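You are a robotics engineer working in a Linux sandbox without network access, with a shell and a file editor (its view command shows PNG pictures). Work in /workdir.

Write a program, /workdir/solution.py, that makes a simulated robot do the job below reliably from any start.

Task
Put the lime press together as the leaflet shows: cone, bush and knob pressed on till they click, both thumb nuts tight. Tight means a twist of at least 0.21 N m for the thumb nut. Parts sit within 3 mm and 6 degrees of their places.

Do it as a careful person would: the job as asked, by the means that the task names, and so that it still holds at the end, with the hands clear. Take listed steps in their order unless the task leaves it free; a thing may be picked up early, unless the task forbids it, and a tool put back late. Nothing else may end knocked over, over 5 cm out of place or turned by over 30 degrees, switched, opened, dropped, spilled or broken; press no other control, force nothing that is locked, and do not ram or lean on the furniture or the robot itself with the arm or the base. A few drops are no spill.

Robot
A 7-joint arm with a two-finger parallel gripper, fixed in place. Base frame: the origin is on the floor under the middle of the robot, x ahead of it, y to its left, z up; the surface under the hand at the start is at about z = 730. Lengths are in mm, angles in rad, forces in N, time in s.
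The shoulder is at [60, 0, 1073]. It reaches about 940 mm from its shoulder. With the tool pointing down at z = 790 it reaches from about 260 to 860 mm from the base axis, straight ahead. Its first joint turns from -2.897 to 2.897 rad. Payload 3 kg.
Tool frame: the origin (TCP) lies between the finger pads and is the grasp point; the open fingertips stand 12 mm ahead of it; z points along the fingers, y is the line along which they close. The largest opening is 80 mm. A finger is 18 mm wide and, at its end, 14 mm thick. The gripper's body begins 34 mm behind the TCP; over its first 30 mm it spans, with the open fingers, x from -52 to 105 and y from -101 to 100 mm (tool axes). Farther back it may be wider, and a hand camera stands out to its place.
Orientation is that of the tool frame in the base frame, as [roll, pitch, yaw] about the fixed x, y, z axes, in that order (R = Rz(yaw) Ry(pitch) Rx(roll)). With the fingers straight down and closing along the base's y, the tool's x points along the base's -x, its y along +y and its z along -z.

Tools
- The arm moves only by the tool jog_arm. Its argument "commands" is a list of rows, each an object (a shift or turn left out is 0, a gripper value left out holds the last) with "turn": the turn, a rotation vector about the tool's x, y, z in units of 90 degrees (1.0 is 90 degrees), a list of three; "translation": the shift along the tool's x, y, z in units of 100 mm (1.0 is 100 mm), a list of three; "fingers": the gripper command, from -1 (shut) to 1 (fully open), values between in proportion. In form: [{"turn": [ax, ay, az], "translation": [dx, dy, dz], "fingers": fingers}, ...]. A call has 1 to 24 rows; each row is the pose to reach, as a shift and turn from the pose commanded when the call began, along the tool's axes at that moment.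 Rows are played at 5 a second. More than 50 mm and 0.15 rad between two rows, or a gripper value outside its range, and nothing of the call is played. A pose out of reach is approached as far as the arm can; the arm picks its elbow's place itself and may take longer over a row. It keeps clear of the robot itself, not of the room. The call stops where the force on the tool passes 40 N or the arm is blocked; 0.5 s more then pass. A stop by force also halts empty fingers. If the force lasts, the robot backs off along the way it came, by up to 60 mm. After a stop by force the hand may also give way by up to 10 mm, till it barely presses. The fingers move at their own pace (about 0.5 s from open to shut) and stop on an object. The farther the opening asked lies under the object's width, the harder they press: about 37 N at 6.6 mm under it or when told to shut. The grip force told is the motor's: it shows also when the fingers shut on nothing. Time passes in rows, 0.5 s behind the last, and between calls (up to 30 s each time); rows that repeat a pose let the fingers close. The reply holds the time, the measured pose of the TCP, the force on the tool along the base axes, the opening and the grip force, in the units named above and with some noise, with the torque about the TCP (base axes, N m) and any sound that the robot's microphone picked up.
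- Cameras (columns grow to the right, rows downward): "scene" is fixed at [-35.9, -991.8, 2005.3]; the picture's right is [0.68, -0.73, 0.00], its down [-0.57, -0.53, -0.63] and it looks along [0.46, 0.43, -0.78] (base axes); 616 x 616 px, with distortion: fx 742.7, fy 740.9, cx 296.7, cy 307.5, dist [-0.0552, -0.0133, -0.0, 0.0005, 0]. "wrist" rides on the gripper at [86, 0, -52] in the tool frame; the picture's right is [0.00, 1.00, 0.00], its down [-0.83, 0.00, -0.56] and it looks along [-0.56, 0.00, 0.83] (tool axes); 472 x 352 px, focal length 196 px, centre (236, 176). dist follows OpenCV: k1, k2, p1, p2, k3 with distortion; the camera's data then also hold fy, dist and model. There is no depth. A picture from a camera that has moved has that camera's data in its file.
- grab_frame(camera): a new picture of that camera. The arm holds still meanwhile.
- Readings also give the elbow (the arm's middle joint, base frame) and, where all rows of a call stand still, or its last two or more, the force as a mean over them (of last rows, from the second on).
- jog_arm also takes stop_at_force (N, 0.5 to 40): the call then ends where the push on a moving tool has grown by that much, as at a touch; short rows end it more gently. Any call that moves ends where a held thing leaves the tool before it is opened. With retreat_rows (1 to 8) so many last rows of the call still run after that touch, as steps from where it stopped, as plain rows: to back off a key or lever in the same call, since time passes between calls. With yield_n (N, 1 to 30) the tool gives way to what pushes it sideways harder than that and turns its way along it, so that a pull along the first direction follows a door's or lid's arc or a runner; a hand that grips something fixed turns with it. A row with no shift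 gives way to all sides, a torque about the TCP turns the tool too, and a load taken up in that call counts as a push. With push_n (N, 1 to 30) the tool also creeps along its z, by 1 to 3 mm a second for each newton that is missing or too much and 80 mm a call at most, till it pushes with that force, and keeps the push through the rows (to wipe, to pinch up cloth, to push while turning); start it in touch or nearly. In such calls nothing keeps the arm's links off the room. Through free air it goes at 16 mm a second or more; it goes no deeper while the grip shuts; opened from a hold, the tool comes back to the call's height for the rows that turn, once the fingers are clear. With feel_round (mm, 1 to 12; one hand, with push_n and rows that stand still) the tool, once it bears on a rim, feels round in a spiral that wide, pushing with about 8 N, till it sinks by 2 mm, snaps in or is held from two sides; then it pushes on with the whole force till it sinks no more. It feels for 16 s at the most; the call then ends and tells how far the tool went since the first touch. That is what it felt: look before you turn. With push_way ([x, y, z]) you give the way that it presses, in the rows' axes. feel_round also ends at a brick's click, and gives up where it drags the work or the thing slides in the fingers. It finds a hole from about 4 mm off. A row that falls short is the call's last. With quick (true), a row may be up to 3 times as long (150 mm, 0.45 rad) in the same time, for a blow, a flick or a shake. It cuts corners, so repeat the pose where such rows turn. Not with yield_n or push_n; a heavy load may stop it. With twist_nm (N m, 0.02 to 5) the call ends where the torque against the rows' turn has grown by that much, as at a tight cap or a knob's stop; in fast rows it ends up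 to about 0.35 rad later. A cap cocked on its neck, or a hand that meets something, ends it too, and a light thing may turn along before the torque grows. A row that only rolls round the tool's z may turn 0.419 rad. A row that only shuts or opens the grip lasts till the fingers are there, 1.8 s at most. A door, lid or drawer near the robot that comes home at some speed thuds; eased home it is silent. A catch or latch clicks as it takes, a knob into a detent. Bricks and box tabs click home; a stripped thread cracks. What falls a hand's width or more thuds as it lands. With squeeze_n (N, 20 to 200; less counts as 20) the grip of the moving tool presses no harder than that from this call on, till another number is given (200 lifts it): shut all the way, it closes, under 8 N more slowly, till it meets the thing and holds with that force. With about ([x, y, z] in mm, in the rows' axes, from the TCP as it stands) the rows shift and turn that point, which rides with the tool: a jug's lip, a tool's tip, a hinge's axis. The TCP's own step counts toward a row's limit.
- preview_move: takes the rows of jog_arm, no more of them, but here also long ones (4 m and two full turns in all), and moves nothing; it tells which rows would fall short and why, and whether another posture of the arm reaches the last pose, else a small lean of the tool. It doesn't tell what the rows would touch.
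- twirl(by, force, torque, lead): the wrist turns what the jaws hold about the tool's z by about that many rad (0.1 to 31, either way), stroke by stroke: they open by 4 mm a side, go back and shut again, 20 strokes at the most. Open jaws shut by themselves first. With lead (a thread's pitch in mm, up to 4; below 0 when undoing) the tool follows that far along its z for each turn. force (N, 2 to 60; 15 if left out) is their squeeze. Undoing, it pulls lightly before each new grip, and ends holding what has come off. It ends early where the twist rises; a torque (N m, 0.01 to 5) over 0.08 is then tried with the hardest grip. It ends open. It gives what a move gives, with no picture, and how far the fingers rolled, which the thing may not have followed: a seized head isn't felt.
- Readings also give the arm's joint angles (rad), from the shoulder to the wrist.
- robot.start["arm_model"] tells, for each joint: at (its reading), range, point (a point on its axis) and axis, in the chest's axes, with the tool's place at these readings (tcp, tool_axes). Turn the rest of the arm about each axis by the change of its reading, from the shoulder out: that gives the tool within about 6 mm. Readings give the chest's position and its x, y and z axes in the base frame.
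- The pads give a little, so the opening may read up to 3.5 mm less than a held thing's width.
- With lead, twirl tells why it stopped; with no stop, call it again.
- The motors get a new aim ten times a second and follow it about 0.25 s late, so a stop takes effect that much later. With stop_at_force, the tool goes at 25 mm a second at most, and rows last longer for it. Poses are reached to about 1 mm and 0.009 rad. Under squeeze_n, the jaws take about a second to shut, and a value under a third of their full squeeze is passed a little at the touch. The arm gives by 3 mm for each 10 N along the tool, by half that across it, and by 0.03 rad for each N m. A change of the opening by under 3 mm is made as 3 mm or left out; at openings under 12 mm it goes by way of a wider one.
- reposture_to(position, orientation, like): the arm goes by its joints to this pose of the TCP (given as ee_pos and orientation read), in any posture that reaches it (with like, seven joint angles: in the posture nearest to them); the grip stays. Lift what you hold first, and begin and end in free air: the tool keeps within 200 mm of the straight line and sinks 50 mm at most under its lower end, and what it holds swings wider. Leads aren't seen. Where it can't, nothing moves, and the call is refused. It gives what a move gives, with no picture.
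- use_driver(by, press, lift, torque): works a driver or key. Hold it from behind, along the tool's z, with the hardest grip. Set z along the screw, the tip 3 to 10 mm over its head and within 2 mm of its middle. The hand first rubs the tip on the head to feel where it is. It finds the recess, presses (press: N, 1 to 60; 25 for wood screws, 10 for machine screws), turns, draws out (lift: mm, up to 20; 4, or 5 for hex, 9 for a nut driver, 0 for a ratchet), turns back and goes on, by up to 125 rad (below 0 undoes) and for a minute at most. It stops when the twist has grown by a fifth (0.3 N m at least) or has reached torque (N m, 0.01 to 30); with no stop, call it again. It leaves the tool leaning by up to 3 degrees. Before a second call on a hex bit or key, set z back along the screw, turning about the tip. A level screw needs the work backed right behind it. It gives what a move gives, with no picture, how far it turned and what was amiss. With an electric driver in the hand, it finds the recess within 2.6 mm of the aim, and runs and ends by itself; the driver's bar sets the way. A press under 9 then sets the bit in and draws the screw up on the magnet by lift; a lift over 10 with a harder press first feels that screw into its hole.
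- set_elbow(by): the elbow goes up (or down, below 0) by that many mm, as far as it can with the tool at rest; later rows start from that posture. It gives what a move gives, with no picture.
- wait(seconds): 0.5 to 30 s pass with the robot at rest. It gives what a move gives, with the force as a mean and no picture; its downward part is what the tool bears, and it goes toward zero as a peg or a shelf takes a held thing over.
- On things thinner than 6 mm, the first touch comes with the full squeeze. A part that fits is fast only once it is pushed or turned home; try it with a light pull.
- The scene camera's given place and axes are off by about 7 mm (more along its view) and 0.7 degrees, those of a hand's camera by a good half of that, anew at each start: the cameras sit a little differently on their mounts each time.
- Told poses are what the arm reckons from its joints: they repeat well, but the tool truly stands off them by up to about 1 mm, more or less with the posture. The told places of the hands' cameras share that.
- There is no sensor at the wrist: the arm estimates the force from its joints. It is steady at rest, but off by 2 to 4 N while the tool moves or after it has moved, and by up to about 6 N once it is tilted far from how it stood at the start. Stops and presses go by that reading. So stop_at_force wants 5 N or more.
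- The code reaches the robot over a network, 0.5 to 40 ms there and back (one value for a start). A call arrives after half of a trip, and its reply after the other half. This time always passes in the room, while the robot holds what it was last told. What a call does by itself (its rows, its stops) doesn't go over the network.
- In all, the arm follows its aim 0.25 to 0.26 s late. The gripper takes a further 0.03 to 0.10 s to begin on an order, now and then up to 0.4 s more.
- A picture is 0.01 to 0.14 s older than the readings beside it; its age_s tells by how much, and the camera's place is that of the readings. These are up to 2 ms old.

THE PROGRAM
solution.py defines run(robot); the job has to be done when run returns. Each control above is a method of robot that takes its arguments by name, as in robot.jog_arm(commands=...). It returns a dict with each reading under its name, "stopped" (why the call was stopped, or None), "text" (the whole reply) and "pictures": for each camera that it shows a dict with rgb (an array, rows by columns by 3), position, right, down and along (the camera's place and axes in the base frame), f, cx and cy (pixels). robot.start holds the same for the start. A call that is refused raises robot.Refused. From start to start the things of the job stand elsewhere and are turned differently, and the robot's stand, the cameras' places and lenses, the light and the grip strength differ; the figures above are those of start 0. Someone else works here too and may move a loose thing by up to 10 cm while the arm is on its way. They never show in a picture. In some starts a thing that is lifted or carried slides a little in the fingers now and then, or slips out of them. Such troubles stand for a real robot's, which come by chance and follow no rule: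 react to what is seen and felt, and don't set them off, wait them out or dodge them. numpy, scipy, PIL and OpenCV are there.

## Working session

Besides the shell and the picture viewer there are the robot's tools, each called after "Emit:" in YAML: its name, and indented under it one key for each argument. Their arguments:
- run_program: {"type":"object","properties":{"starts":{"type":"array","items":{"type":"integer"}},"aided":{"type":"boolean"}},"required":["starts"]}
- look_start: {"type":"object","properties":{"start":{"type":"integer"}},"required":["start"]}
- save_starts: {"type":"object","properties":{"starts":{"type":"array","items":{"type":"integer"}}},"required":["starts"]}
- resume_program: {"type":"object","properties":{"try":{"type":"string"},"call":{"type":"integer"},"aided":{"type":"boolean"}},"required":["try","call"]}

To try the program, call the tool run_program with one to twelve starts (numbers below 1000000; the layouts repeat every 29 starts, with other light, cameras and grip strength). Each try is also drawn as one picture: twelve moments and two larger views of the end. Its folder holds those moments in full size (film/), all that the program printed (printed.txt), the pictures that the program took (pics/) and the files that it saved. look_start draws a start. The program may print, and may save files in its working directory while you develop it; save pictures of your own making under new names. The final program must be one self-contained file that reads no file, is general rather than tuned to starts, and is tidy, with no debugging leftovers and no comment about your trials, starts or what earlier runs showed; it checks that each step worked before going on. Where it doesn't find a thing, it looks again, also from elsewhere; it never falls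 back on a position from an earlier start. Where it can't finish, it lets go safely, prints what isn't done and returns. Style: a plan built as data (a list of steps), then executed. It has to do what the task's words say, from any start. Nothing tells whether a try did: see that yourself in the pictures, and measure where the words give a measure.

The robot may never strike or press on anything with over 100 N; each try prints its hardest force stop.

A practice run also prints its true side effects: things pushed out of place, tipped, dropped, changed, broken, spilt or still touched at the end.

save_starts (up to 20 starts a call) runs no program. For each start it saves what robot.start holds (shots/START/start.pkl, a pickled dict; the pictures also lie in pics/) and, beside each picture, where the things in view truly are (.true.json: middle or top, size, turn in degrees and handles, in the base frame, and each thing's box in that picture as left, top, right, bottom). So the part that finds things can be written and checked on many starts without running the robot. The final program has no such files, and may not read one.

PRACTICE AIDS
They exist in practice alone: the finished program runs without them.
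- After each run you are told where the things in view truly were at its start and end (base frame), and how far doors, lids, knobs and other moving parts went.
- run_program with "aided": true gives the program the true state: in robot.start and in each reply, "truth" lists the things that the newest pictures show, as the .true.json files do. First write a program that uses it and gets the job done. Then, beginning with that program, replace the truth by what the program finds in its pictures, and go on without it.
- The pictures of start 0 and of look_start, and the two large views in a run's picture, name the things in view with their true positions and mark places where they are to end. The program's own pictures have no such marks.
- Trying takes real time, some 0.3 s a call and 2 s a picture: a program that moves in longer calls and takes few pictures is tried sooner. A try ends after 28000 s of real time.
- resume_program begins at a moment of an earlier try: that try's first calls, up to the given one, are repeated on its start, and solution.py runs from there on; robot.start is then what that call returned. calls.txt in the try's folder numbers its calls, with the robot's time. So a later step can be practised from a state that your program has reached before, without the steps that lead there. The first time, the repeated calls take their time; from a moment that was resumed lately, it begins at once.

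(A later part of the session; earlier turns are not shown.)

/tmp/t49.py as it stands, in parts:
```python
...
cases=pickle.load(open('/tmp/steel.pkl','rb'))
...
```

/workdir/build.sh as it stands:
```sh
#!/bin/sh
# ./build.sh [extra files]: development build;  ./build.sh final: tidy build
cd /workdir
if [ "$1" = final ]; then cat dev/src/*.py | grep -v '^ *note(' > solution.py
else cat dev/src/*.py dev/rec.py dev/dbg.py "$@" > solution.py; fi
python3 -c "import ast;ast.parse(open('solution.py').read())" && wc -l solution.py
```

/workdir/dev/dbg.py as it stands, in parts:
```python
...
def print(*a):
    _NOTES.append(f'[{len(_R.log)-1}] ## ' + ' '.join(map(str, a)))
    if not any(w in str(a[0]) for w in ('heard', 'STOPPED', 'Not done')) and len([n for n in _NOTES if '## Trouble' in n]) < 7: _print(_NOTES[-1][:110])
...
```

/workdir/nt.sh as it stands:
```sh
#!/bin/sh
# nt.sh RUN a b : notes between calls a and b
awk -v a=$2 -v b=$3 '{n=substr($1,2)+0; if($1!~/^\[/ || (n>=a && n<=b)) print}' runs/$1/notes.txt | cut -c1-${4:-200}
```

```bash
cd /workdir; cat dev/src/h_hands.py
```

```text
# ---------------------------------------------------------------- handling parts

class Hands:
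    """Picks parts up and sets them down."""

    LEANS = -55 * DEG, 28 * DEG
    STRAIGHT = 3 * DEG
    DRAG_PUSH = 8

    def __init__(self, scout):
        self.scout, self.mover, self.arm = scout, scout.mover, scout.arm
        self.bench, self.eye = scout.bench, scout.eye

    @staticmethod
    def opening(part):
        return min(80, max(part.width + 16, 34))

    def grasps(self, part):
        """Tool poses that grip the part, and their costs: least where it needs no second grip."""
        axis, flat = part.pose[:3, 2], abs(part.pose[2, 2]) > np.cos(8 * DEG)
        if part.round and flat:
            ways = [(yaw, 0) for yaw in np.arange(24) * PI / 12]
        else:
            square = heading(axis if part.round else part.pose[:3, 0])
            twists = np.array((0, 8, -8, 16, -16) if part.round else (0,)) * DEG
            ways = [(square + turn + twist, twist) for turn, twist in product((0, PI), twists)]
        offsets = list(product((0, 2, 4, 7), (0,) if flat else (0, 4, -4)))
        goals, costs = [], []
        for yaw, twist in ways:
            straight = -np.arctan2(axis[:2] @ (np.cos(yaw), np.sin(yaw)), axis[2])
            for lean in (straight, *np.arange(-70, 50, 7) * DEG):
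                skew = wrap(lean - straight)
                if abs(lean) > 71 * DEG:
                    continue
                hand = hand_frame((0, 0, 0), yaw, lean)
                if abs(skew) < 30 * DEG:
                    point = apply(part.pose, part.hold * UP)
                else:
                    point = apply(part.pose, part.waist * UP) - 4 * hand[:3, 2]
                left = abs(skew - np.clip(skew, *self.LEANS))
                cost = 2 * (abs(skew) > self.STRAIGHT) + 0.5 * abs(skew) + 6 * left + 4 * abs(twist)
                for rise, aside in offsets:
                    goals.append(shifted(hand, point + rise * UP + aside * hand[:3, 0]))
                    costs.append(cost + 0.15 * (rise + abs(aside)))
        return goals, costs

    def grasp(self, part, limit=np.inf):
        """The best approach for gripping the part, or None."""
        goals, costs = self.grasps(part)
        top = apply(part.pose, part.shape.points)[:, 2].max()
        rises = [top + 50 - goal[2, 3] for goal in goals]
        near = [part] + [body for body in self.bench.press if body.distance(part.middle[None])[0] < 30]
        return self.mover.choose(goals, costs, self.opening(part), rises, close=near, limit=limit)

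    def reach_for(self, part, approach):
        """Goes to the hover pose and looks once more; tells how far the part is from where it was seen."""
        self.mover.travel(approach)
        likeness, pose = self.scout.finder.recheck(part, [self.eye.snap()])
        shift = Body(part.shape, pose).middle - part.middle
        note('hover', round(likeness, 2), shift, 'cost', round(approach.cost, 2), 'lean', round((PI - tilt_of(approach.goal)) / DEG))
        if likeness < 0.2 or norm(shift) > 5:
            part.pose = part.pose if part.seat else None
            raise Trouble(f"the {part.name} isn't where it was")
        part.pose = pose
        self.mover.slide(shifted(approach.hover, shift))
        return shift

    def pick(self, part, approach):
        if approach is None:
            raise Trouble(f"the {part.name} can't be reached")
        self.arm.set_gap(self.opening(part))
        if not self.mover.feel(shifted(approach.goal, self.reach_for(part, approach)), 10, within=4):
            raise Trouble(f"the fingers met something on the way to the {part.name}")
        self.arm.set_gap(0)
        note('gap', self.arm.gap)
        if not part.width - 7 < self.arm.gap < part.width + 4:
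            self.arm.set_gap(self.opening(part))
            part.pose = None
            raise Trouble(f"the fingers missed the {part.name}")
        self.hold(part)
        if not self.mover.feel(shifted(self.arm.aim, 30 * UP), 14):
            self.release()
            raise Trouble(f"the {part.name} is stuck")
        self.check_grip(self.eye.snap())

    def crowding(self, part, spots):
        """Roughly how hard it would be to grip the part at each of the spots."""
        spots = np.array(spots)
        room = np.min([body.distance(spots, 200) for body in self.mover.obstacles(but=[part])], axis=0)
        far = norm((spots - self.mover.linkage.shoulder)[:, :2], axis=1)
        return 2 * ramp(room, 160, 30) + 3 * ramp(far, 660, 860)

    def pulls(self, part):
        """Shifts that take the part along the bench past everything else, the best first, and if that frees it."""
        start, level = part.pose, self.bench.levels(part.middle)
        points, others = apply(start, part.shape.points), self.mover.obstacles(but=[part])
        options = []
        for pull in np.vstack([ring(length, 0, count=16) for length in (40, 80, 120)]):
            way = np.array([frame(shift) for shift in spaced(0.2 * pull, pull, 10)])
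            if self.bench.levels(part.middle + pull) == level and clearance(way, others, points).min() > 4:
                options.append([self.crowding(part, [part.middle + pull])[0], pull])
        options, frees = sorted(options, key=lambda option: option[0])[:12], False
        for option in options:
            part.pose = shifted(start, option[1])
            approach = self.grasp(part, limit=4)
            option[0] += approach.cost if approach else 5
            frees = frees or approach is not None
        part.pose = start
        return [pull for _, pull in sorted(options, key=lambda option: option[0])], frees

    def make_room(self, part):
        """Moves the nearest loose neighbour of the part away; tells whether there was one to move."""
        others = self.bench.things(but=[part, *self.bench.press])
        gaps = {other: part.distance(apply(other.pose, other.shape.points)).min() for other in others}
        for other in sorted(others, key=gaps.get):
            if gaps[other] < 90 and self.grasp(other):
                self.scout.inspect(other)
                self.pick(other, self.grasp(other))
                self.stage()
                return True
        return False

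    def touches(self, part, pull):
        """Tool poses with the shut fingertips on the part, where the pull won't tip it, and their costs."""
        tips = np.vstack([solid.points for solid in finger_solids(0)])
        if part.round:
            offsets = [-0.25 * part.width * pull / norm(pull)]
        else:
            offsets = [along * part.pose[:3, 0] for along in (-25, 25, -48, 48)]
        goals, costs = [], []
        for yaw, lean, roll in product(np.arange(24) * PI / 12, (-45, -30, -15, 0, 10, 20, 28), range(-30, 31, 10)):
            hand = hand_frame((0, 0, 0), yaw, lean * DEG, roll * DEG)
            edge = apply(hand, tips)
            edge = edge[edge[:, 2] < edge[:, 2].min() + 0.1].mean(0)
            for offset in offsets:
                spot = part.middle + offset + 100 * UP
                spot[2] -= min(part.entry(spot, -UP[None])[0], 100)
                goals.append(shifted(hand, spot + 2 * UP - edge))
                costs.append(norm(offset) / 60 + abs(lean) / 40 + abs(roll) / 20)
        return goals, costs

    def draw_out(self, part, pulls):
        """Slides the part by the first of the pulls that the arm can make, with the fingertips on its top."""
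        for pull in pulls:
            approach = self.mover.choose(*self.touches(part, pull), 0, 50, close=[part], onward=pull)
            if approach:
                break
        else:
            raise Trouble(f"the {part.name} can't be reached")
        self.arm.set_gap(0)
        goal = shifted(approach.goal, self.reach_for(part, approach))
        self.mover.slide(shifted(goal, 12 * UP))
        if self.mover.feel(shifted(goal, -16 * UP), 6):
            raise Trouble(f"the fingertips missed the {part.name}")
        note('draw', pull, self.arm.pose[:3, 3] - goal[:3, 3], self.arm.state['contact_force'])
        self.arm.push_down(self.DRAG_PUSH)
        note('pressing', self.arm.state['contact_force'], self.arm.pose[:3, 3])
        self.arm.push_down(self.DRAG_PUSH, pull)
        note('drawn', self.arm.state['contact_force'], self.arm.pose[:3, 3], self.arm.state['stopped'])
        part.pose = shifted(part.pose, pull)
        self.mover.failures.append(approach.goal)
        self.mover.slide(shifted(self.arm.aim, 40 * UP))

    def hold(self, part):
        """Takes the part as the load: centred and squared between the pads."""
        grip = inv(self.arm.pose) @ part.pose
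        tilt = np.arctan2(grip[0, 2], grip[2, 2])
        middle = apply(grip, part.shape.middle) * (1, 0, 1)
        self.mover.load = part
        self.mover.grip = frame(middle, (0, tilt, 0)) @ frame(-part.shape.middle)

    @property
    def skew(self):
        """How far the load is turned in the fingers from hanging straight."""
        return PI - tilt_of(self.mover.grip)

    def check_grip(self, picture):
        """Measures where the load sits in the fingers, allowing that it may have slid or turned."""
        part = self.mover.load
        part.pose = picture.hand @ self.mover.grip
        spin, far = 0 if part.round else 0.004, (10, 6, 4, 2.5, 1.5)
        slack = np.ptp(part.shape.points[:, 2]) - part.hold + FINGERTIP
        guesses = [(1, 0, (1.5, 0.4, 0, 0, 0, spin), (4, 2.5, 1.5)), (0.75, 0, (4, 0.4, 4, 0, 0.2, spin), far)]
        guesses += [(0.85, slid, (0.2, 0.4, 4, 0, 0.01, spin), far) for slid in np.arange(0, slack, 7)]
        fits = []
        for chance, slid, spread, reaches in guesses:
            start = Body(part.shape, shifted(part.pose, -slid * UP))
            body = Body(part.shape, self.eye.fit(start, spread, [picture], [], reaches))
            aside = norm((body.middle - part.middle)[:2])
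            fits.append(((chance - 0.25 * ramp(aside, 1.8, 3)) * self.eye.likeness(body, [picture], []), body))
        likeness, body = max(fits, key=lambda fit: fit[0])
        note('grip', np.round([f[0] for f in fits], 2), *(np.r_[(inv(picture.hand) @ p)[:3, 3], wrap(np.arctan2(*(inv(picture.hand) @ p)[[0, 2], 2]) - PI) / DEG] for p in (part.pose, body.pose))) if body is not fits[0][1] or likeness < 0.45 else None
        if likeness > 0.1:
            part.pose, self.mover.grip = body.pose, inv(picture.hand) @ body.pose
        picture.blinds.append(Body(part.shape, part.pose))

    def release(self):
        part = self.mover.load
        part.pose, self.mover.load = self.arm.pose @ self.mover.grip, None
        self.arm.set_gap(min(80, part.width + 12))

    def stage(self):
        """Sets the load down on a free spot, as near to upright as the wrist can turn it."""
        self.check_grip(self.eye.snap())
        part, grip, site = self.mover.load, self.mover.grip, self.bench.site
        spots = apply(site, lattice(np.arange(-150, -20, 30), np.arange(-330, 331, 30), [10])).reshape(-1, 3)
        room = np.min([body.distance(spots, 200) for body in self.mover.obstacles()], axis=0) - part.shape.radius
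        prices = 2 * ramp(room, 130, 20) + norm(spots - self.arm.pose[:3, 3], axis=1) / 600
        prices += 3 * ramp(norm(spots[:, :2], axis=1), 700, 800) + 10 * (room < 20)
        straight = np.arctan2(-grip[0, 2], -grip[2, 2])
        rests = ((0, 0), (PI / 2, 4), (-PI / 2, 4), (PI, 8)) if part.round else ((0, 0),)
        goals, costs = [], []
        for i, yaw, (rest, price), miss in product(np.argsort(prices)[:8], np.arange(8) * PI / 4, rests,
                                                   np.arange(-20, 21, 4) * DEG):
            lean = wrap(straight + rest + miss)
            if abs(lean) < 75 * DEG:
                hand = hand_frame((0, 0, 0), yaw, lean)
                points = apply(hand @ grip, part.shape.points)
                foot = (*apply(hand @ grip, part.shape.middle)[:2], points[:, 2].min())
                goals.append(shifted(hand, (*spots[i, :2], self.bench.top + 0.5) - np.array(foot)))
                costs.append(prices[i] + price + 9 * abs(miss))
        approach = self.mover.choose(goals, costs, min(80, part.width + 12), 25, least=8) if goals else None
        if approach is None:
            raise Trouble(f"there is no place to set the {part.name} down")
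        note('stage', approach.goal[:3, 3], 'cost', round(approach.cost, 2), 'tilt', round(tilt_of(approach.goal @ grip) / DEG))
        self.mover.travel(approach)
        self.mover.feel(approach.goal, 6)
        self.release()
        self.mover.slide(shifted(self.arm.aim, 40 * UP))

    def let_go(self):
        """Lowers the load till it rests on whatever is below, and leaves it there."""
        self.mover.feel(shifted(self.arm.aim, (self.bench.top - self.arm.aim[2, 3]) * UP))
        self.release()
        self.mover.slide(shifted(self.arm.aim, 60 * UP))

    def fetch(self, part):
        """Gets the part to hang straight in the fingers, setting it down in between if need be."""
        for turn in range(8):
            self.scout.inspect(part)
            approach = self.grasp(part)
            if approach is None:
                pulls, frees = self.pulls(part)
                if frees or not self.make_room(part):
                    self.draw_out(part, pulls[turn:] + pulls[:turn])
                continue
            self.pick(part, approach)
            if self.skew < 2 * self.STRAIGHT:
                return
            self.stage()
        raise Trouble(f"the {part.name} can't be gripped upright")
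```

```bash
cd /workdir; cat dev/src/i_fit.py dev/src/j_plan.py; cat /tmp/t51.py
```

```text
# ---------------------------------------------------------------- putting parts together

class Fitter:
    """Carries out the steps of the leaflet: place, press and tighten."""

    NUDGES = ((0, 0), (0, 0), (-1, 0), (1, 0), (-2, 0), (2, 0), (0, 1), (0, -1),
              (-1.2, 1.2), (1.2, -1.2), (-1.2, -1.2), (1.2, 1.2))
    PUSHES = (14, 20, 25, 30, 30)
    TWIST, PROOF, PITCH = 0.4, 0.35, 1.25

    def __init__(self, hands):
        self.hands, self.scout, self.mover = hands, hands.scout, hands.mover
        self.arm, self.bench, self.eye = hands.arm, hands.bench, hands.eye

    def over(self, seat, height, spin=0.0):
        """The pose of a part at a height over its seat."""
        return self.bench.stand.pose @ frame((0, seat.y, height), spin * UP)

    def height(self):
        """How high the load's foot is above the stand's."""
        return (self.arm.pose @ self.mover.grip)[2, 3] - self.bench.top

    def line_up(self, seat):
        """Brings the load over its seat; tells its spin there and how low the hand can take it."""
        part, grip = self.mover.load, self.mover.grip
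        spins = np.arange(24) * PI / 12 if part.round else (PI / 2, -PI / 2)
        options = list(product(seat.height + seat.proud + np.arange(13), spins))
        goals = [self.over(seat, *option) @ inv(grip) for option in options]
        costs = [0.3 * (height - seat.height) for height, _ in options]
        rises = [max(seat.entry + 22, 130) - height for height, _ in options]
        approach = self.mover.choose(goals, costs, min(80, part.width + 12), rises, close=self.bench.press)
        if approach is None:
            raise Trouble(f"the {part.name} can't be seated with this grip")
        self.mover.travel(approach)
        lowest = inv(self.bench.stand.pose) @ approach.goal @ grip
        note('line up', round(heading(lowest[:3, 0]) / DEG), 'drop', round(lowest[2, 3] - seat.height - seat.proud), 'cost', round(approach.cost, 2))
        return heading(lowest[:3, 0]), lowest[2, 3]

    def measure(self, seat):
        """Measures the load and the press in the same pictures; tells how far off the seat's axis to aim."""
        hover, pictures = self.arm.aim, []
        for side in seat.peeks:
            self.mover.slide(hover @ frame((0, side, 0)))
            pictures.append(self.eye.snap())
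            self.hands.check_grip(pictures[-1])
        self.mover.slide(hover)
        if self.hands.skew > 2.5 * self.hands.STRAIGHT:
            raise Trouble(f"the {seat.part} has turned in the fingers")
        self.scout.track_press(pictures, (0, seat.y, seat.height))
        if seat.onto == "stand":
            return np.zeros(3)
        mate = next((part for part in self.bench.press[1:] if part.name == seat.onto), Body(STUD, self.over(seat, 0)))
        others = [part for part in self.bench.press[1:] if part is not mate]
        pose = self.eye.fit(mate, (0.8, 0.8, 0, 0.004, 0.004, 0), pictures, others, (4, 2.5, 1.5))
        note('mate', round(self.eye.likeness(Body(mate.shape, pose), pictures, others), 2), (pose - mate.pose)[:2, 3])
        along = (self.bench.top + seat.entry - pose[2, 3]) / pose[2, 2]
        return apply(pose, along * UP) - self.over(seat, seat.entry)[:3, 3]

    def insert(self, seat):
        """Lowers the load to its seat, lifting it clear and aiming anew wherever it is held up."""
        spin, lowest = self.line_up(seat)

        def hand(height, shift):
            return shifted(self.over(seat, height, spin), shift) @ inv(self.mover.grip)

        if self.height() > seat.entry + 30:
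            self.mover.slide(hand(seat.entry + 22, self.measure(seat)))
        for count, nudge in enumerate(self.NUDGES):
            nudge = self.arm.pose[:3, :2] @ nudge * (1, 1, 0)
            aside = self.measure(seat) + nudge
            self.mover.slide(hand(seat.entry + 6, aside))
            if self.mover.feel(hand(max(seat.entry - 10, lowest), aside)) and seat.entry - 10 > lowest:
                self.mover.feel(hand(lowest, nudge))
            note('insert', aside[:2], 'short by', round(self.height() - lowest, 1), self.arm.state['contact_force'])
            if lowest + 2.5 < self.height() < lowest + 12:
                self.arm.push_down(8)
                note('pushed', round(self.height() - lowest, 1), self.arm.state['contact_force'])
            if self.height() < lowest + min(3 + 0.4 * count, 4.5):
                return
            self.mover.slide(shifted(self.arm.aim, (seat.entry + 22 - self.height()) * UP), step=9)
        raise Trouble(f"the {seat.part} doesn't go into its place")

    def sits(self, part, seat, *heights):
        """Tells by sight whether the part sits level at one of the heights over the seat."""
        part.seat, part.pose = None, self.over(seat, heights[0], PI / 2)
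        pictures = self.scout.look_at(part)
        self.scout.track_press(pictures, (0, seat.y, seat.height))
        others, play = self.bench.things(but=[part]), 0 if part.round else 0.02

        def fit(height, spread):
            start = Body(part.shape, self.over(seat, height, PI / 2))
            body = Body(part.shape, self.eye.fit(start, spread, pictures, others, (6, 4, 2.5, 1.5)))
            return self.eye.likeness(body, pictures, others), norm(body.middle - start.middle), body.pose

        level, off, pose = max((fit(height, (1, 1, 0, 0, 0, play)) for height in heights), key=lambda fit: fit[0])
        free, _, part.pose = fit(np.mean(heights), (3, 3, 3, 0.06, 0.06, play))
        note('sits', part.name, np.round([level, free], 2), round(off, 1), part)
        if level > max(0.22, 0.6 * free) and off < 3:
            part.seat, part.pose = seat, pose
        return part.seat is seat

    def nearest(self, seat, lost=np.inf):
        """The nearest loose part for the seat and its distance; a lost one counts as that far off."""
        spot = self.over(seat, seat.height)[:3, 3]
        ways = {part: lost if part.pose is None else norm(part.middle - spot)
                for part in self.bench.parts if part.name == seat.part and not part.seat}
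        return min(ways.items(), key=lambda way: way[1])

    def place(self, seat):
        """Puts the nearest loose part of its kind into the seat."""
        part, _ = self.nearest(seat)
        self.hands.fetch(part)
        self.arm.clicked = False
        self.insert(seat)
        self.hands.release()
        self.mover.slide(shifted(self.arm.aim, 45 * UP))
        if not self.sits(part, seat, seat.height + seat.proud):
            raise Trouble(f"the {part.name} doesn't sit in its place")

    def come_down_on(self, part, height, gap):
        """Lowers the upright hand till its TCP is on a seated part's axis, at a height above its foot."""
        goals = [hand_frame(part.pose[:3, 3] + (height + 2) * UP, yaw) for yaw in np.arange(24) * PI / 12]
        approach = self.mover.choose(goals, 0, gap, 45, close=self.bench.press)
        if approach is None:
            raise Trouble(f"the {part.name} can't be reached")
        goal = shifted(approach.goal, self.hands.reach_for(part, approach) - 2 * UP)
        self.arm.set_gap(gap)
        self.mover.slide(shifted(goal, 20 * UP))
        if not self.mover.feel(goal, within=4.5):
            raise Trouble(f"the fingers met something on the way to the {part.name}")

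    def press(self, seat):
        """Presses on the part till it clicks, with a fingertip either side of the rod where that stands out."""
        part = self.bench.part_in(seat)
        top = part.shape.points[:, 2].max()
        self.come_down_on(part, top + FINGERTIP, 15 if seat.height + top < seat.entry else 0)
        for force in self.PUSHES:
            if not self.arm.clicked:
                self.arm.push_down(force)
        part.fast = self.arm.clicked
        note('pressed', self.arm.pose[2, 3], self.arm.state['contact_force'], part.fast)
        self.mover.slide(shifted(self.arm.aim, 45 * UP))
        if not part.fast:
            raise Trouble(f"the {part.name} didn't click")
        part.pose = shifted(part.pose, -seat.proud * UP)

    def resists_twist(self, part):
        """Grips the nut hard and turns it on slowly; tells whether the twist rises to what is wanted."""
        spare = self.mover.linkage.range[6].mean() - self.arm.posture[6]
        self.mover.slide(self.arm.aim @ frame(turn=np.clip(spare, -0.7, 0) * UP))
        self.arm.set_gap(0)
        if self.arm.gap < part.width - 7:
            raise Trouble(f"the fingers missed the {part.name}")
        rows = [{"turn": [0, 0, 0.02 * count]} for count in range(1, 21)]
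        self.arm.command("jog_arm", commands=rows, twist_nm=self.PROOF)
        note('proof', self.arm.state['stopped'], self.arm.state['ft_torque'], self.arm.gap)
        tight = self.arm.stopped_by("torque")
        self.arm.set_gap(part.width + 12)
        return tight

    def tighten(self, seat):
        """Runs the nut down its stud till the twist shows that it is tight."""
        part = self.bench.part_in(seat)
        self.come_down_on(part, part.hold, part.width + 10)
        left = (part.pose[2, 3] - self.bench.top - seat.height) / self.PITCH * 2 * PI
        tight = left < 20 and self.resists_twist(part)
        for _ in range(4):
            if not tight:
                turn = float(np.clip(left + 6, 6, 24))
                self.arm.command("twirl", by=turn, force=20, torque=self.TWIST, lead=self.PITCH)
                note('twirl', round(turn), self.arm.pose[:3, 3], self.arm.state['stopped'], self.arm.state.get('fingers rolled'), self.arm.state['contact_force'])
                left -= self.arm.state.get("fingers rolled", turn)
                tight = self.resists_twist(part)
        self.mover.slide(shifted(self.arm.aim, 45 * UP))
        part.fast = self.sits(part, seat, seat.height) and tight
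        if not part.fast:
            raise Trouble(f"the {part.name} isn't tight")

    def perform(self, action, seat):
        if self.mover.load:
            self.hands.stage()
        getattr(self, action)(seat)

    def is_done(self, action, seat):
        part = self.bench.part_in(seat)
        return part is not None and (action == "place" or part.fast)

    def check_seat(self, seat):
        """Looks whether the seat still holds its part, or whether one has dropped into it."""
        part = self.bench.part_in(seat)
        part, distance = (part, 0) if part else self.nearest(seat, lost=0)
        if distance < 75 and not part.fast:
            pose = part.pose
            if not self.sits(part, seat, *spaced(seat.height + seat.proud, seat.height, 2)):
                part.pose = pose

    def recover(self, seat):
        """Gets the hand clear and empty after trouble at a seat, and looks how things stand."""
        self.mover.failures.append(self.mover.target)
        if not self.mover.load and self.arm.gap > 4:
            self.arm.set_gap(self.arm.gap + 8 * (self.arm.state["grasp_force"] > 5))
        if self.arm.aim[2, 3] < self.bench.top + 260:
            self.mover.feel(shifted(self.arm.aim, 30 * UP), 15)
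        if self.mover.load:
            self.hands.stage()
        self.scout.take_stock()
        self.check_seat(seat)
        if not self.bench.part_in(seat) and len(self.bench.press) > 1:
            self.check_seat(self.bench.press[-1].seat)


# ---------------------------------------------------------------- the plan

KIT = (
    dict(name="cup", shape=CUP, width=58, waist=40, hold=46),
    dict(name="sieve", shape=SIEVE, width=58, waist=16, hold=21.8),
    dict(name="cone", shape=CONE, width=36, waist=11, hold=17, ends=(0,)),
    dict(name="plunger", shape=PLUNGER, width=10, waist=90, hold=104, ends=(0,), lies=100),
    dict(name="cross bar", shape=BAR, width=32, waist=8, hold=13.2, ends=(0,), round=False),
    dict(name="bush", shape=BUSH, width=28, waist=15.5, hold=23),
    dict(name="thumb nut", shape=NUT, width=29.6, waist=11.5, hold=14.5),
    dict(name="thumb nut", shape=NUT, width=29.6, waist=11.5, hold=14.5),
    dict(name="knob", shape=KNOB, width=38, waist=20, hold=21),
)

IN_RING = Seat("cup", onto="stand", entry=22, height=14)
ON_CUP = Seat("sieve", onto="cup", entry=74, height=66)
IN_SIEVE = Seat("cone", onto="sieve", entry=92, height=80, proud=1)
ON_CONE = Seat("plunger", onto="cone", entry=116, height=80)
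ON_POSTS = Seat("cross bar", onto="stand", entry=205, height=150, peeks=(-45, 45))
IN_BAR = Seat("bush", onto="plunger", entry=205, height=152, proud=1)
RIGHT_STUD = Seat("thumb nut", onto="stud", entry=175, height=162, proud=7, y=-POST_Y)
LEFT_STUD = Seat("thumb nut", onto="stud", entry=175, height=162, proud=7, y=POST_Y)
ON_ROD = Seat("knob", onto="plunger", entry=205, height=195, proud=1.5)

PLAN = (
    ("place", IN_RING),
    ("place", ON_CUP),
    ("place", IN_SIEVE),
    ("press", IN_SIEVE),
    ("place", ON_CONE),
    ("place", ON_POSTS),
    ("place", IN_BAR),
    ("press", IN_BAR),
    ("place", RIGHT_STUD),
    ("tighten", RIGHT_STUD),
    ("place", LEFT_STUD),
    ("tighten", LEFT_STUD),
    ("place", ON_ROD),
    ("press", ON_ROD),
)

TRIES = 8


def attempt(action, *arguments):
    """Runs an action; tells whether it went without trouble."""
    try:
        action(*arguments)
    except Trouble as trouble:
        print(f"Trouble: {trouble}")
        return False
    return True


def run(robot):
    mover = Mover(Arm(robot), Bench([Part(pose=None, **entry) for entry in KIT]))
    scout = Scout(mover)
    fitter = Fitter(Hands(scout))
    tries, left = dict.fromkeys(PLAN, 0), list(PLAN)
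    if any(attempt(scout.begin) for _ in range(3)):
        while left and tries[left[0]] < TRIES:
            action, seat = left[0]
            tries[action, seat] += 1
            if not attempt(fitter.perform, action, seat):
                any(attempt(fitter.recover, seat) for _ in range(3))
            left = [step for step in PLAN if not fitter.is_done(*step)]
        if mover.load:
            attempt(fitter.hands.let_go)
        attempt(mover.travel, mover.perch)
    for action, seat in left:
        print(f"Not done: {action} the {seat.part}")
    if not left:
        print("The lime press is put together.")
exec(open('/tmp/t49.py').read().split("def maps")[0])
def job(ks):
    c=dict(cases[ks[0]]); c['shots']=sum((cases[k]['shots'] for k in ks),[]); c['gaps']=sum((cases[k]['gaps'] for k in ks),[])
    eye,bench,part,P=setup(c); f=Finder(eye,bench); t=c['t']; t0=time.time()
    l,pose=f.examine(part,[np.array(t['centre'])+(6,-5,3)],P) if c['kind']=='close' else f.search(part,P)
    e=999 if pose is None else norm(apply(pose,part.shape.middle)-t['centre'])
    return ks,c['d'][5:],c['kind'],part.name,round(l,2),round(e,1),None if pose is None else round(tilt_of(pose)/DEG),t['tilt'],round(time.time()-t0)
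if __name__=='__main__':
  K=eval(sys.argv[1])
  with Pool(2) as pool:
    for r in pool.imap(job,K): print(*r,flush=True)
```

```bash
cd /workdir; time OMP_NUM_THREADS=1 python3 /tmp/t51.py "[[k] for k,c in enumerate(cases) if c['kind'] in ('first','survey')]" 2>&1 | tail -70
```

```text
[38] 031_start14 survey cup 0.56 0.8 0 0 2
[39] 031_start14 survey plunger 0.53 1.5 0 0 1
[40] 031_start16 first cup 0.79 0.4 0 0 5
[41] 031_start16 first plunger 0.66 2.4 0 0 2
[42] 031_start16 survey cup 0.69 1.1 0 0 2
[43] 031_start16 survey plunger 0.71 2.5 0 0 1
[44] 031_start3 first cup 0.46 2.6 0 0 34
[45] 031_start3 first plunger 0.61 0.5 0 0 2
[46] 031_start3 survey cup 0.49 2.2 0 0 15
[47] 031_start3 survey plunger 0.51 0.9 0 0 1
[48] 031_start4 first cup 0.69 0.9 0 0 4
[49] 031_start4 first plunger 0.63 1.5 0 0 2
[50] 031_start4 survey cup 0.54 1.2 0 0 2
[51] 031_start4 survey plunger 0.65 1.8 0 0 1
[52] 031_start6 first cup 0.76 0.6 0 0 4
[53] 031_start6 first plunger 0.67 0.7 0 0 2
[54] 031_start6 survey cup 0.64 3.5 0 0 2
[55] 031_start6 survey plunger 0.65 1.3 0 0 1
[56] 031_start8 first cup 0.86 1.1 0 0 5
[57] 031_start8 first plunger 0.83 0.6 0 0 2
[58] 031_start8 survey cup 0.74 2.3 0 0 2
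[59] 031_start8 survey plunger 0.82 1.0 0 0 1
[60] 032_start17 first cup 0.62 1.6 0 0 4
[61] 032_start17 first plunger 0.54 3.0 0 0 2
[62] 032_start17 survey cup 0.55 1.4 0 0 2
[63] 032_start17 survey plunger 0.53 3.6 0 0 1
[64] 032_start18 first cup 0.7 0.8 0 0 4
[65] 032_start18 first plunger 0.63 1.1 0 0 2
[66] 032_start18 survey cup 0.6 0.8 0 0 2
[67] 032_start18 survey plunger 0.48 1.3 0 0 20
[68] 032_start2 first cup 0.75 0.8 0 0 4
[69] 032_start2 first plunger 0.67 0.3 0 0 2
[70] 032_start2 survey cup 0.6 1.9 0 0 2
[71] 032_start2 survey plunger 0.65 0.2 0 0 1
[72] 032_start21 first cup 0.66 2.4 0 0 5
[73] 032_start21 first plunger 0.66 1.7 0 0 2
[74] 032_start21 survey cup 0.65 2.9 0 0 2
[75] 032_start21 survey plunger 0.61 2.0 0 0 1
[76] 032_start22 first cup 0.79 0.6 0 0 4
[77] 032_start22 first plunger 0.65 1.0 0 0 2
[78] 032_start22 survey cup 0.62 1.5 0 0 2
[79] 032_start22 survey plunger 0.59 0.9 0 0 1
[80] 032_start24 first cup 0.66 1.3 0 0 5
[81] 032_start24 first plunger 0.6 0.4 0 0 2
[82] 032_start24 survey cup 0.52 2.5 0 0 2
[83] 032_start24 survey plunger 0.57 2.8 0 0 1
[84] 032_start26 first cup 0.76 1.4 0 0 5
[85] 032_start26 first plunger 0.66 1.7 0 0 2
[86] 032_start26 survey cup 0.64 1.3 0 0 2
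[87] 032_start26 survey plunger 0.64 2.1 0 0 1
[88] 032_start27 first cup 0.66 1.6 0 0 5
[89] 032_start27 first plunger 0.55 0.7 0 0 2
[90] 032_start27 survey cup 0.6 2.9 0 0 2
[91] 032_start27 survey plunger 0.52 0.9 0 0 1
[92] 032_start28 first cup 0.61 2.1 0 0 4
[93] 032_start28 first plunger 0.5 1.5 0 0 53
[94] 032_start28 survey cup 0.49 3.0 0 0 14
[95] 032_start28 survey plunger 0.51 1.6 0 0 1
[96] 034_start113 first cup 0.74 1.7 0 0 4
[97] 034_start113 first plunger 0.59 1.4 0 0 2
[98] 034_start113 survey cup 0.68 1.3 0 0 2
[99] 034_start113 survey plunger 0.54 2.7 0 0 1
[107] 034_start204 first cup 0.77 1.4 0 0 4
[108] 034_start204 first plunger 0.71 1.1 0 0 2
[109] 034_start204 survey cup 0.55 2.2 0 0 2
[110] 034_start204 survey plunger 0.64 0.7 0 0 1
[112] 034_start306 first cup 0.75 1.3 0 0 5
[113] 034_start306 first plunger 0.69 2.2 0 0 2
[114] 034_start306 survey cup 0.66 2.7 0 0 2
[115] 034_start306 survey plunger 0.68 3.7 0 0 1
real	4m29.454s
user	8m48.926s
sys	0m1.444s
```

```bash
cd /workdir; cat > /tmp/t52.py <<'EOF'
exec(open('/tmp/t49.py').read().split("def maps")[0])
print([(k,c['kind']) for k,c in enumerate(cases[:38])])
EOF
python3 /tmp/t52.py; time OMP_NUM_THREADS=1 python3 /tmp/t51.py "[[k] for k,c in enumerate(cases[:38]) if c['kind'] in ('first','survey')]" 2>&1 | awk '{print $1,$2,$3,$4,$5,$6,$9}' | tr '\n' ';'; ./build.sh
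```

```text
[(0, 'first'), (1, 'first'), (2, 'survey'), (3, 'survey'), (4, 'first'), (5, 'first'), (6, 'survey'), (7, 'survey'), (8, 'first'), (9, 'first'), (10, 'survey'), (11, 'survey'), (12, 'first'), (13, 'first'), (14, 'survey'), (15, 'survey'), (16, 'first'), (17, 'first'), (18, 'survey'), (19, 'survey'), (20, 'first'), (21, 'first'), (22, 'survey'), (23, 'survey'), (24, 'first'), (25, 'first'), (26, 'survey'), (27, 'survey'), (28, 'first'), (29, 'first'), (30, 'survey'), (31, 'survey'), (32, 'first'), (33, 'first'), (34, 'survey'), (35, 'survey'), (36, 'first'), (37, 'first')]
[0] 030_start0 first cup 0.67 0.8 5;[1] 030_start0 first plunger 0.65 0.5 2;[2] 030_start0 survey cup 0.64 0.9 2;[3] 030_start0 survey plunger 0.56 1.3 1;[4] 030_start1 first cup 0.69 1.3 5;[5] 030_start1 first plunger 0.6 1.1 2;[6] 030_start1 survey cup 0.6 1.2 2;[7] 030_start1 survey plunger 0.5 1.1 20;[8] 030_start15 first cup 0.58 1.6 4;[9] 030_start15 first plunger 0.61 0.9 2;[10] 030_start15 survey cup 0.6 1.1 2;[11] 030_start15 survey plunger 0.58 1.8 1;[12] 030_start19 first cup 0.71 1.8 4;[13] 030_start19 first plunger 0.63 1.4 2;[14] 030_start19 survey cup 0.73 1.6 2;[15] 030_start19 survey plunger 0.59 1.9 1;[16] 030_start25 first cup 0.46 2.7 35;[17] 030_start25 first plunger 0.61 1.0 2;[18] 030_start25 survey cup 0.5 2.3 2;[19] 030_start25 survey plunger 0.55 1.0 1;[20] 030_start9 first cup 0.67 2.0 4;[21] 030_start9 first plunger 0.47 1.7 48;[22] 030_start9 survey cup 0.66 1.8 2;[23] 030_start9 survey plunger 0.38 2.0 23;[24] 031_start10 first cup 0.59 2.1 5;[25] 031_start10 first plunger 0.68 0.9 2;[26] 031_start10 survey cup 0.44 2.4 17;[27] 031_start10 survey plunger 0.67 1.9 1;[28] 031_start11 first cup 0.78 1.1 5;[29] 031_start11 first plunger 0.63 1.3 2;[30] 031_start11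 survey cup 0.69 0.8 2;[31] 031_start11 survey plunger 0.6 1.5 1;[32] 031_start12 first cup 0.79 0.3 5;[33] 031_start12 first plunger 0.76 1.3 3;[34] 031_start12 survey cup 0.66 0.6 2;[35] 031_start12 survey plunger 0.74 2.3 1;[36] 031_start14 first cup 0.7 1.3 5;[37] 031_start14 first plunger 0.55 1.2 3;1790 solution.py
real	1m56.711s
user	3m48.186s
sys	0m0.931s
```

Emit:
run_program:
  starts: [28,2,306,17,5,23]
  aided: true

```text
start 28: the program ran to its end; ended at 963 s after 471 calls; force stops 1, the hardest at 40 N; side effects: none; picture: runs/035_start28/film.png
truly, at the start (base frame, mm): steel juice cup middle [822.0, 217.0, 772.0], turned 126.0 degrees; pip sieve middle [561.0, -19.0, 754.0], turned -153.0 degrees; plunger middle [854.0, 384.0, 804.0], turned -39.0 degrees; cross bar middle [776.0, -181.0, 748.0], turned -45.0 degrees; ribbed cone middle [539.0, 217.0, 760.0], turned 103.0 degrees; guide bush middle [639.0, -173.0, 752.0], turned -90.0 degrees; thumb nut middle [685.0, 197.0, 750.0], turned -87.0 degrees; thumb nut middle [775.0, -68.0, 750.0], turned -67.0 degrees; push knob middle [676.0, -350.0, 757.0], turned 67.0 degrees; press stand middle [732.0, 50.0, 829.0], turned -90.0 degrees; white board middle [712.0, 50.0, 742.0], turned -90.0 degrees
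truly, at the end (base frame, mm): steel juice cup middle [732.0, 49.0, 786.0], turned 64.0 degrees; pip sieve middle [732.0, 49.0, 820.0], turned -153.0 degrees; plunger middle [731.0, 48.0, 884.0], turned -36.0 degrees; cross bar middle [731.0, 49.0, 898.0], turned -90.0 degrees; guide bush middle [731.0, 49.0, 905.0], turned -120.0 degrees; thumb nut middle [732.0, 117.0, 912.0], turned -110.0 degrees; thumb nut middle [731.0, -19.0, 912.0], turned -49.0 degrees; push knob middle [731.0, 48.0, 952.0], turned 79.0 degrees
[374] ## Trouble: the thumb nut isn't tight
[423] ## Trouble: the knob slipped out of the fingers
[471] ## The lime press is put together.

start 2: the program ran to its end; ended at 1084 s after 530 calls; force stops 0; side effects: none; picture: runs/035_start2/film.png
truly, at the start (base frame, mm): steel juice cup middle [844.0, 380.0, 772.0], turned -162.0 degrees; pip sieve middle [691.0, 423.0, 754.0], turned -32.0 degrees; plunger middle [826.0, 92.0, 804.0], turned -6.0 degrees; cross bar middle [799.0, -281.0, 748.0], turned 72.0 degrees; ribbed cone middle [650.0, 239.0, 760.0], turned -141.0 degrees; guide bush middle [594.0, -206.0, 752.0], turned -111.0 degrees; thumb nut middle [689.0, -133.0, 750.0], turned -101.0 degrees; thumb nut middle [860.0, -72.0, 750.0], turned 80.0 degrees; push knob middle [644.0, -339.0, 757.0], turned 158.0 degrees; press stand middle [732.0, 50.0, 829.0], turned -90.0 degrees; white board middle [712.0, 50.0, 742.0], turned -90.0 degrees
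truly, at the end (base frame, mm): steel juice cup middle [733.0, 49.0, 786.0], turned 162.0 degrees; pip sieve middle [733.0, 50.0, 820.0], turned -32.0 degrees; plunger middle [733.0, 50.0, 884.0], turned -5.0 degrees; cross bar middle [733.0, 50.0, 898.0], turned 90.0 degrees; guide bush middle [733.0, 50.0, 905.0], turned 174.0 degrees; thumb nut middle [732.0, -18.0, 913.0], turned 75.0 degrees; thumb nut middle [732.0, 118.0, 912.0], turned 104.0 degrees; push knob middle [733.0, 50.0, 952.0], turned -133.0 degrees
[71] ## Trouble: the cup slipped out of the fingers
[241] ## Trouble: the cross bar slipped out of the fingers
[484] ## Trouble: the knob slipped out of the fingers
[530] ## The lime press is put together.

start 306: the program ran to its end; ended at 888 s after 389 calls; force stops 0; side effects: none; picture: runs/035_start306/film.png
truly, at the start (base frame, mm): steel juice cup middle [514.0, 660.0, 772.0], turned 32.0 degrees; pip sieve middle [256.0, 588.0, 754.0], turned 106.0 degrees; plunger middle [329.0, 790.0, 804.0], turned 150.0 degrees; cross bar middle [743.0, 415.0, 748.0], turned -44.0 degrees; ribbed cone middle [385.0, 454.0, 760.0], turned -52.0 degrees; guide bush middle [698.0, 122.0, 752.0], turned -88.0 degrees; thumb nut middle [628.0, 156.0, 750.0], turned -29.0 degrees; thumb nut middle [698.0, 347.0, 750.0], turned 140.0 degrees; push knob middle [716.0, 185.0, 757.0], turned -137.0 degrees
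truly, at the end (base frame, mm): steel juice cup middle [553.0, 483.0, 786.0], turned -28.0 degrees; pip sieve middle [554.0, 483.0, 820.0], turned 60.0 degrees; plunger middle [553.0, 483.0, 884.0], turned 135.0 degrees; cross bar middle [553.0, 483.0, 898.0], turned -46.0 degrees; guide bush middle [553.0, 483.0, 905.0], turned -163.0 degrees; thumb nut middle [505.0, 531.0, 912.0], turned -44.0 degrees; thumb nut middle [600.0, 434.0, 912.0], turned 106.0 degrees; push knob middle [553.0, 483.0, 952.0], turned -108.0 degrees
[389] ## The lime press is put together.

start 17: the program ran to its end; ended at 876 s after 399 calls; force stops 0; side effects: none; picture: runs/035_start17/film.png
truly, at the start (base frame, mm): steel juice cup middle [676.0, 165.0, 772.0], turned -167.0 degrees; pip sieve middle [528.0, 115.0, 754.0], turned 107.0 degrees; plunger middle [806.0, 58.0, 804.0], turned 105.0 degrees; cross bar middle [714.0, -244.0, 748.0], turned -87.0 degrees; ribbed cone middle [530.0, 25.0, 760.0], turned 99.0 degrees; guide bush middle [533.0, -322.0, 752.0], turned -153.0 degrees; thumb nut middle [595.0, -129.0, 750.0], turned 25.0 degrees; thumb nut middle [682.0, -396.0, 750.0], turned 13.0 degrees; push knob middle [554.0, -440.0, 757.0], turned -172.0 degrees; press stand middle [682.0, -50.0, 829.0], turned -90.0 degrees; white board middle [662.0, -50.0, 742.0], turned -90.0 degrees
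truly, at the end (base frame, mm): steel juice cup middle [683.0, -45.0, 786.0], turned -166.0 degrees; pip sieve middle [683.0, -44.0, 820.0], turned 64.0 degrees; plunger middle [684.0, -45.0, 884.0], turned 92.0 degrees; cross bar middle [683.0, -45.0, 898.0], turned -89.0 degrees; guide bush middle [683.0, -45.0, 905.0], turned -92.0 degrees; thumb nut middle [684.0, -113.0, 913.0], turned 55.0 degrees; thumb nut middle [681.0, 23.0, 912.0], turned 6.0 degrees; push knob middle [684.0, -45.0, 952.0], turned -140.0 degrees
[183] ## Trouble: the fingers missed the cross bar
[399] ## The lime press is put together.

start 5: the program ran to its end; ended at 1036 s after 460 calls; force stops 0; side effects: none; picture: runs/035_start5/film.png
truly, at the start (base frame, mm): steel juice cup middle [367.0, 690.0, 772.0], turned 122.0 degrees; pip sieve middle [209.0, 752.0, 754.0], turned -89.0 degrees; plunger middle [383.0, 810.0, 804.0], turned -153.0 degrees; cross bar middle [688.0, 516.0, 748.0], turned -53.0 degrees; ribbed cone middle [241.0, 576.0, 760.0], turned -99.0 degrees; guide bush middle [430.0, 433.0, 752.0], turned 148.0 degrees; thumb nut middle [580.0, 207.0, 750.0], turned -157.0 degrees; thumb nut middle [655.0, 400.0, 750.0], turned 173.0 degrees; push knob middle [496.0, 380.0, 757.0], turned 43.0 degrees
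truly, at the end (base frame, mm): steel juice cup middle [517.0, 517.0, 786.0], turned 92.0 degrees; pip sieve middle [518.0, 517.0, 820.0], turned -129.0 degrees; plunger middle [518.0, 518.0, 884.0], turned 177.0 degrees; cross bar middle [518.0, 518.0, 898.0], turned -45.0 degrees; guide bush middle [518.0, 518.0, 905.0], turned 88.0 degrees; thumb nut middle [469.0, 565.0, 912.0], turned -147.0 degrees; thumb nut middle [565.0, 469.0, 912.0], turned 151.0 degrees; push knob middle [518.0, 518.0, 952.0], turned 42.0 degrees
[190] ## Trouble: the thumb nut slipped out of the fingers
[221] ## Trouble: the thumb nut isn't where it was
[460] ## The lime press is put together.

start 23: the program ran to its end; ended at 920 s after 431 calls; force stops 0; side effects: none; picture: runs/035_start23/film.png
truly, at the start (base frame, mm): steel juice cup middle [363.0, 826.0, 772.0], turned -128.0 degrees; pip sieve middle [271.0, 639.0, 754.0], turned -79.0 degrees; plunger middle [336.0, 712.0, 804.0], turned -24.0 degrees; cross bar middle [684.0, 352.0, 748.0], turned -177.0 degrees; ribbed cone middle [399.0, 454.0, 760.0], turned -42.0 degrees; guide bush middle [642.0, 188.0, 752.0], turned 10.0 degrees; thumb nut middle [433.0, 359.0, 750.0], turned -68.0 degrees; thumb nut middle [754.0, 263.0, 750.0], turned -52.0 degrees; push knob middle [411.0, 225.0, 745.0], turned 112.0 degrees
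truly, at the end (base frame, mm): steel juice cup middle [552.0, 483.0, 786.0], turned -158.0 degrees; pip sieve middle [552.0, 483.0, 820.0], turned -79.0 degrees; plunger middle [552.0, 482.0, 884.0], turned -54.0 degrees; cross bar middle [552.0, 482.0, 898.0], turned 135.0 degrees; guide bush middle [552.0, 482.0, 905.0], turned 55.0 degrees; thumb nut middle [600.0, 433.0, 912.0], turned -92.0 degrees; thumb nut middle [505.0, 530.0, 912.0], turned -44.0 degrees; push knob middle [552.0, 482.0, 952.0], turned -119.0 degrees
[431] ## The lime press is put together.
```

```bash
cd /workdir; cp -r dev/src dev/src_035; ./nt.sh 035_start28 330 395; echo; ./nt.sh 035_start17 160 215
```

```text
[331] sits thumb nut [0.61 0.61] 0.3 [730.3 -18.3 912.9] t1 (true [731.0, -19.0, 912.0] t0)
[337] inspect thumb nut 0.77 [684.4 197.3 750.9] t0 (true [685.0, 197.0, 750.0] t0)
[341] hover 0.6 [-0.09 -0.28  0.  ] cost 0.07 lean 0
[344] gap 29.3
[349] line up -90 drop 0 cost 2.13
[350] mate 0.7 [ 0.03 -0.02]
[352] insert [ 0.01 -0.02] short by 0.4 [2.0, -0.6, 2.6]
[358] sits thumb nut [0.7  0.71] 0.6 [731.5 118.  919.9] t1 (true [732.0, 117.0, 920.0] t0)
[360] hover 0.78 [0.33 0.53 0.  ] cost 0.2 lean 0
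[365] twirl 24 [731.8 117.8 923.1] None 18.151 [0.9, -0.9, 1.3]
[368] proof stopped in row 14: the torque grew by the amount asked; the commanded pose is now the measured one [-0.19, 0.06, 0.47] 29.3
[374] sits thumb nut [0.44 0.81] 2.7 [731.3 117.8 916.4] t0 (true [732.0, 117.0, 916.0] t0)
[374] ## Trouble: the thumb nut isn't tight
[383] stock 0.6 0.6 [-0.21  0.52]
[387] sits thumb nut [0.76 0.82] 0.4 [731.5 117.6 917.1] t1 (true [732.0, 117.0, 916.0] t0)
[390] hover 0.81 [-1.36  0.8   0.  ] cost 0.2 lean 0
cpu 159 pics 115 calls 472

[160] line up 60 drop 0 cost 0.02
[161] mate 0.82 [ 0.56 -0.52]
[164] insert [0.2  0.11] short by 0.2 [-0.1, -0.3, 1.2]
[171] sits plunger [0.56 0.59] 1.0 [683.8 -48.5 886.2] t0 (true [684.0, -50.0, 884.0] t0)
[175] inspect cross bar 0.77 [ 715.2 -242.9  749.4] t0 (true [714.0, -244.0, 748.0] t0)
[179] hover 0.79 [ 0.31 -0.76  0.  ] cost 0.38 lean 0
[182] gap 0.0
[183] ## Trouble: the fingers missed the cross bar
[196] stock 0.56 0.58 [-0.6   0.03]
[196] find cross bar 0.74 [ 625.8 -234.8  748.1] t0 (true [625.0, -236.0, 748.0] t0)
[201] sits plunger [0.63 0.65] 1.0 [683.7 -48.5 886.3] t1 (true [684.0, -50.0, 884.0] t0)
[205] inspect cross bar 0.69 [ 625.8 -234.6  749.7] t0 (true [625.0, -236.0, 748.0] t0)
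[205] review thumb nut 0.22
[208] hover 0.67 [0.19 0.15 0.  ] cost 0.1 lean 0
[211] gap 31.8
cpu 93 pics 101 calls 400
```

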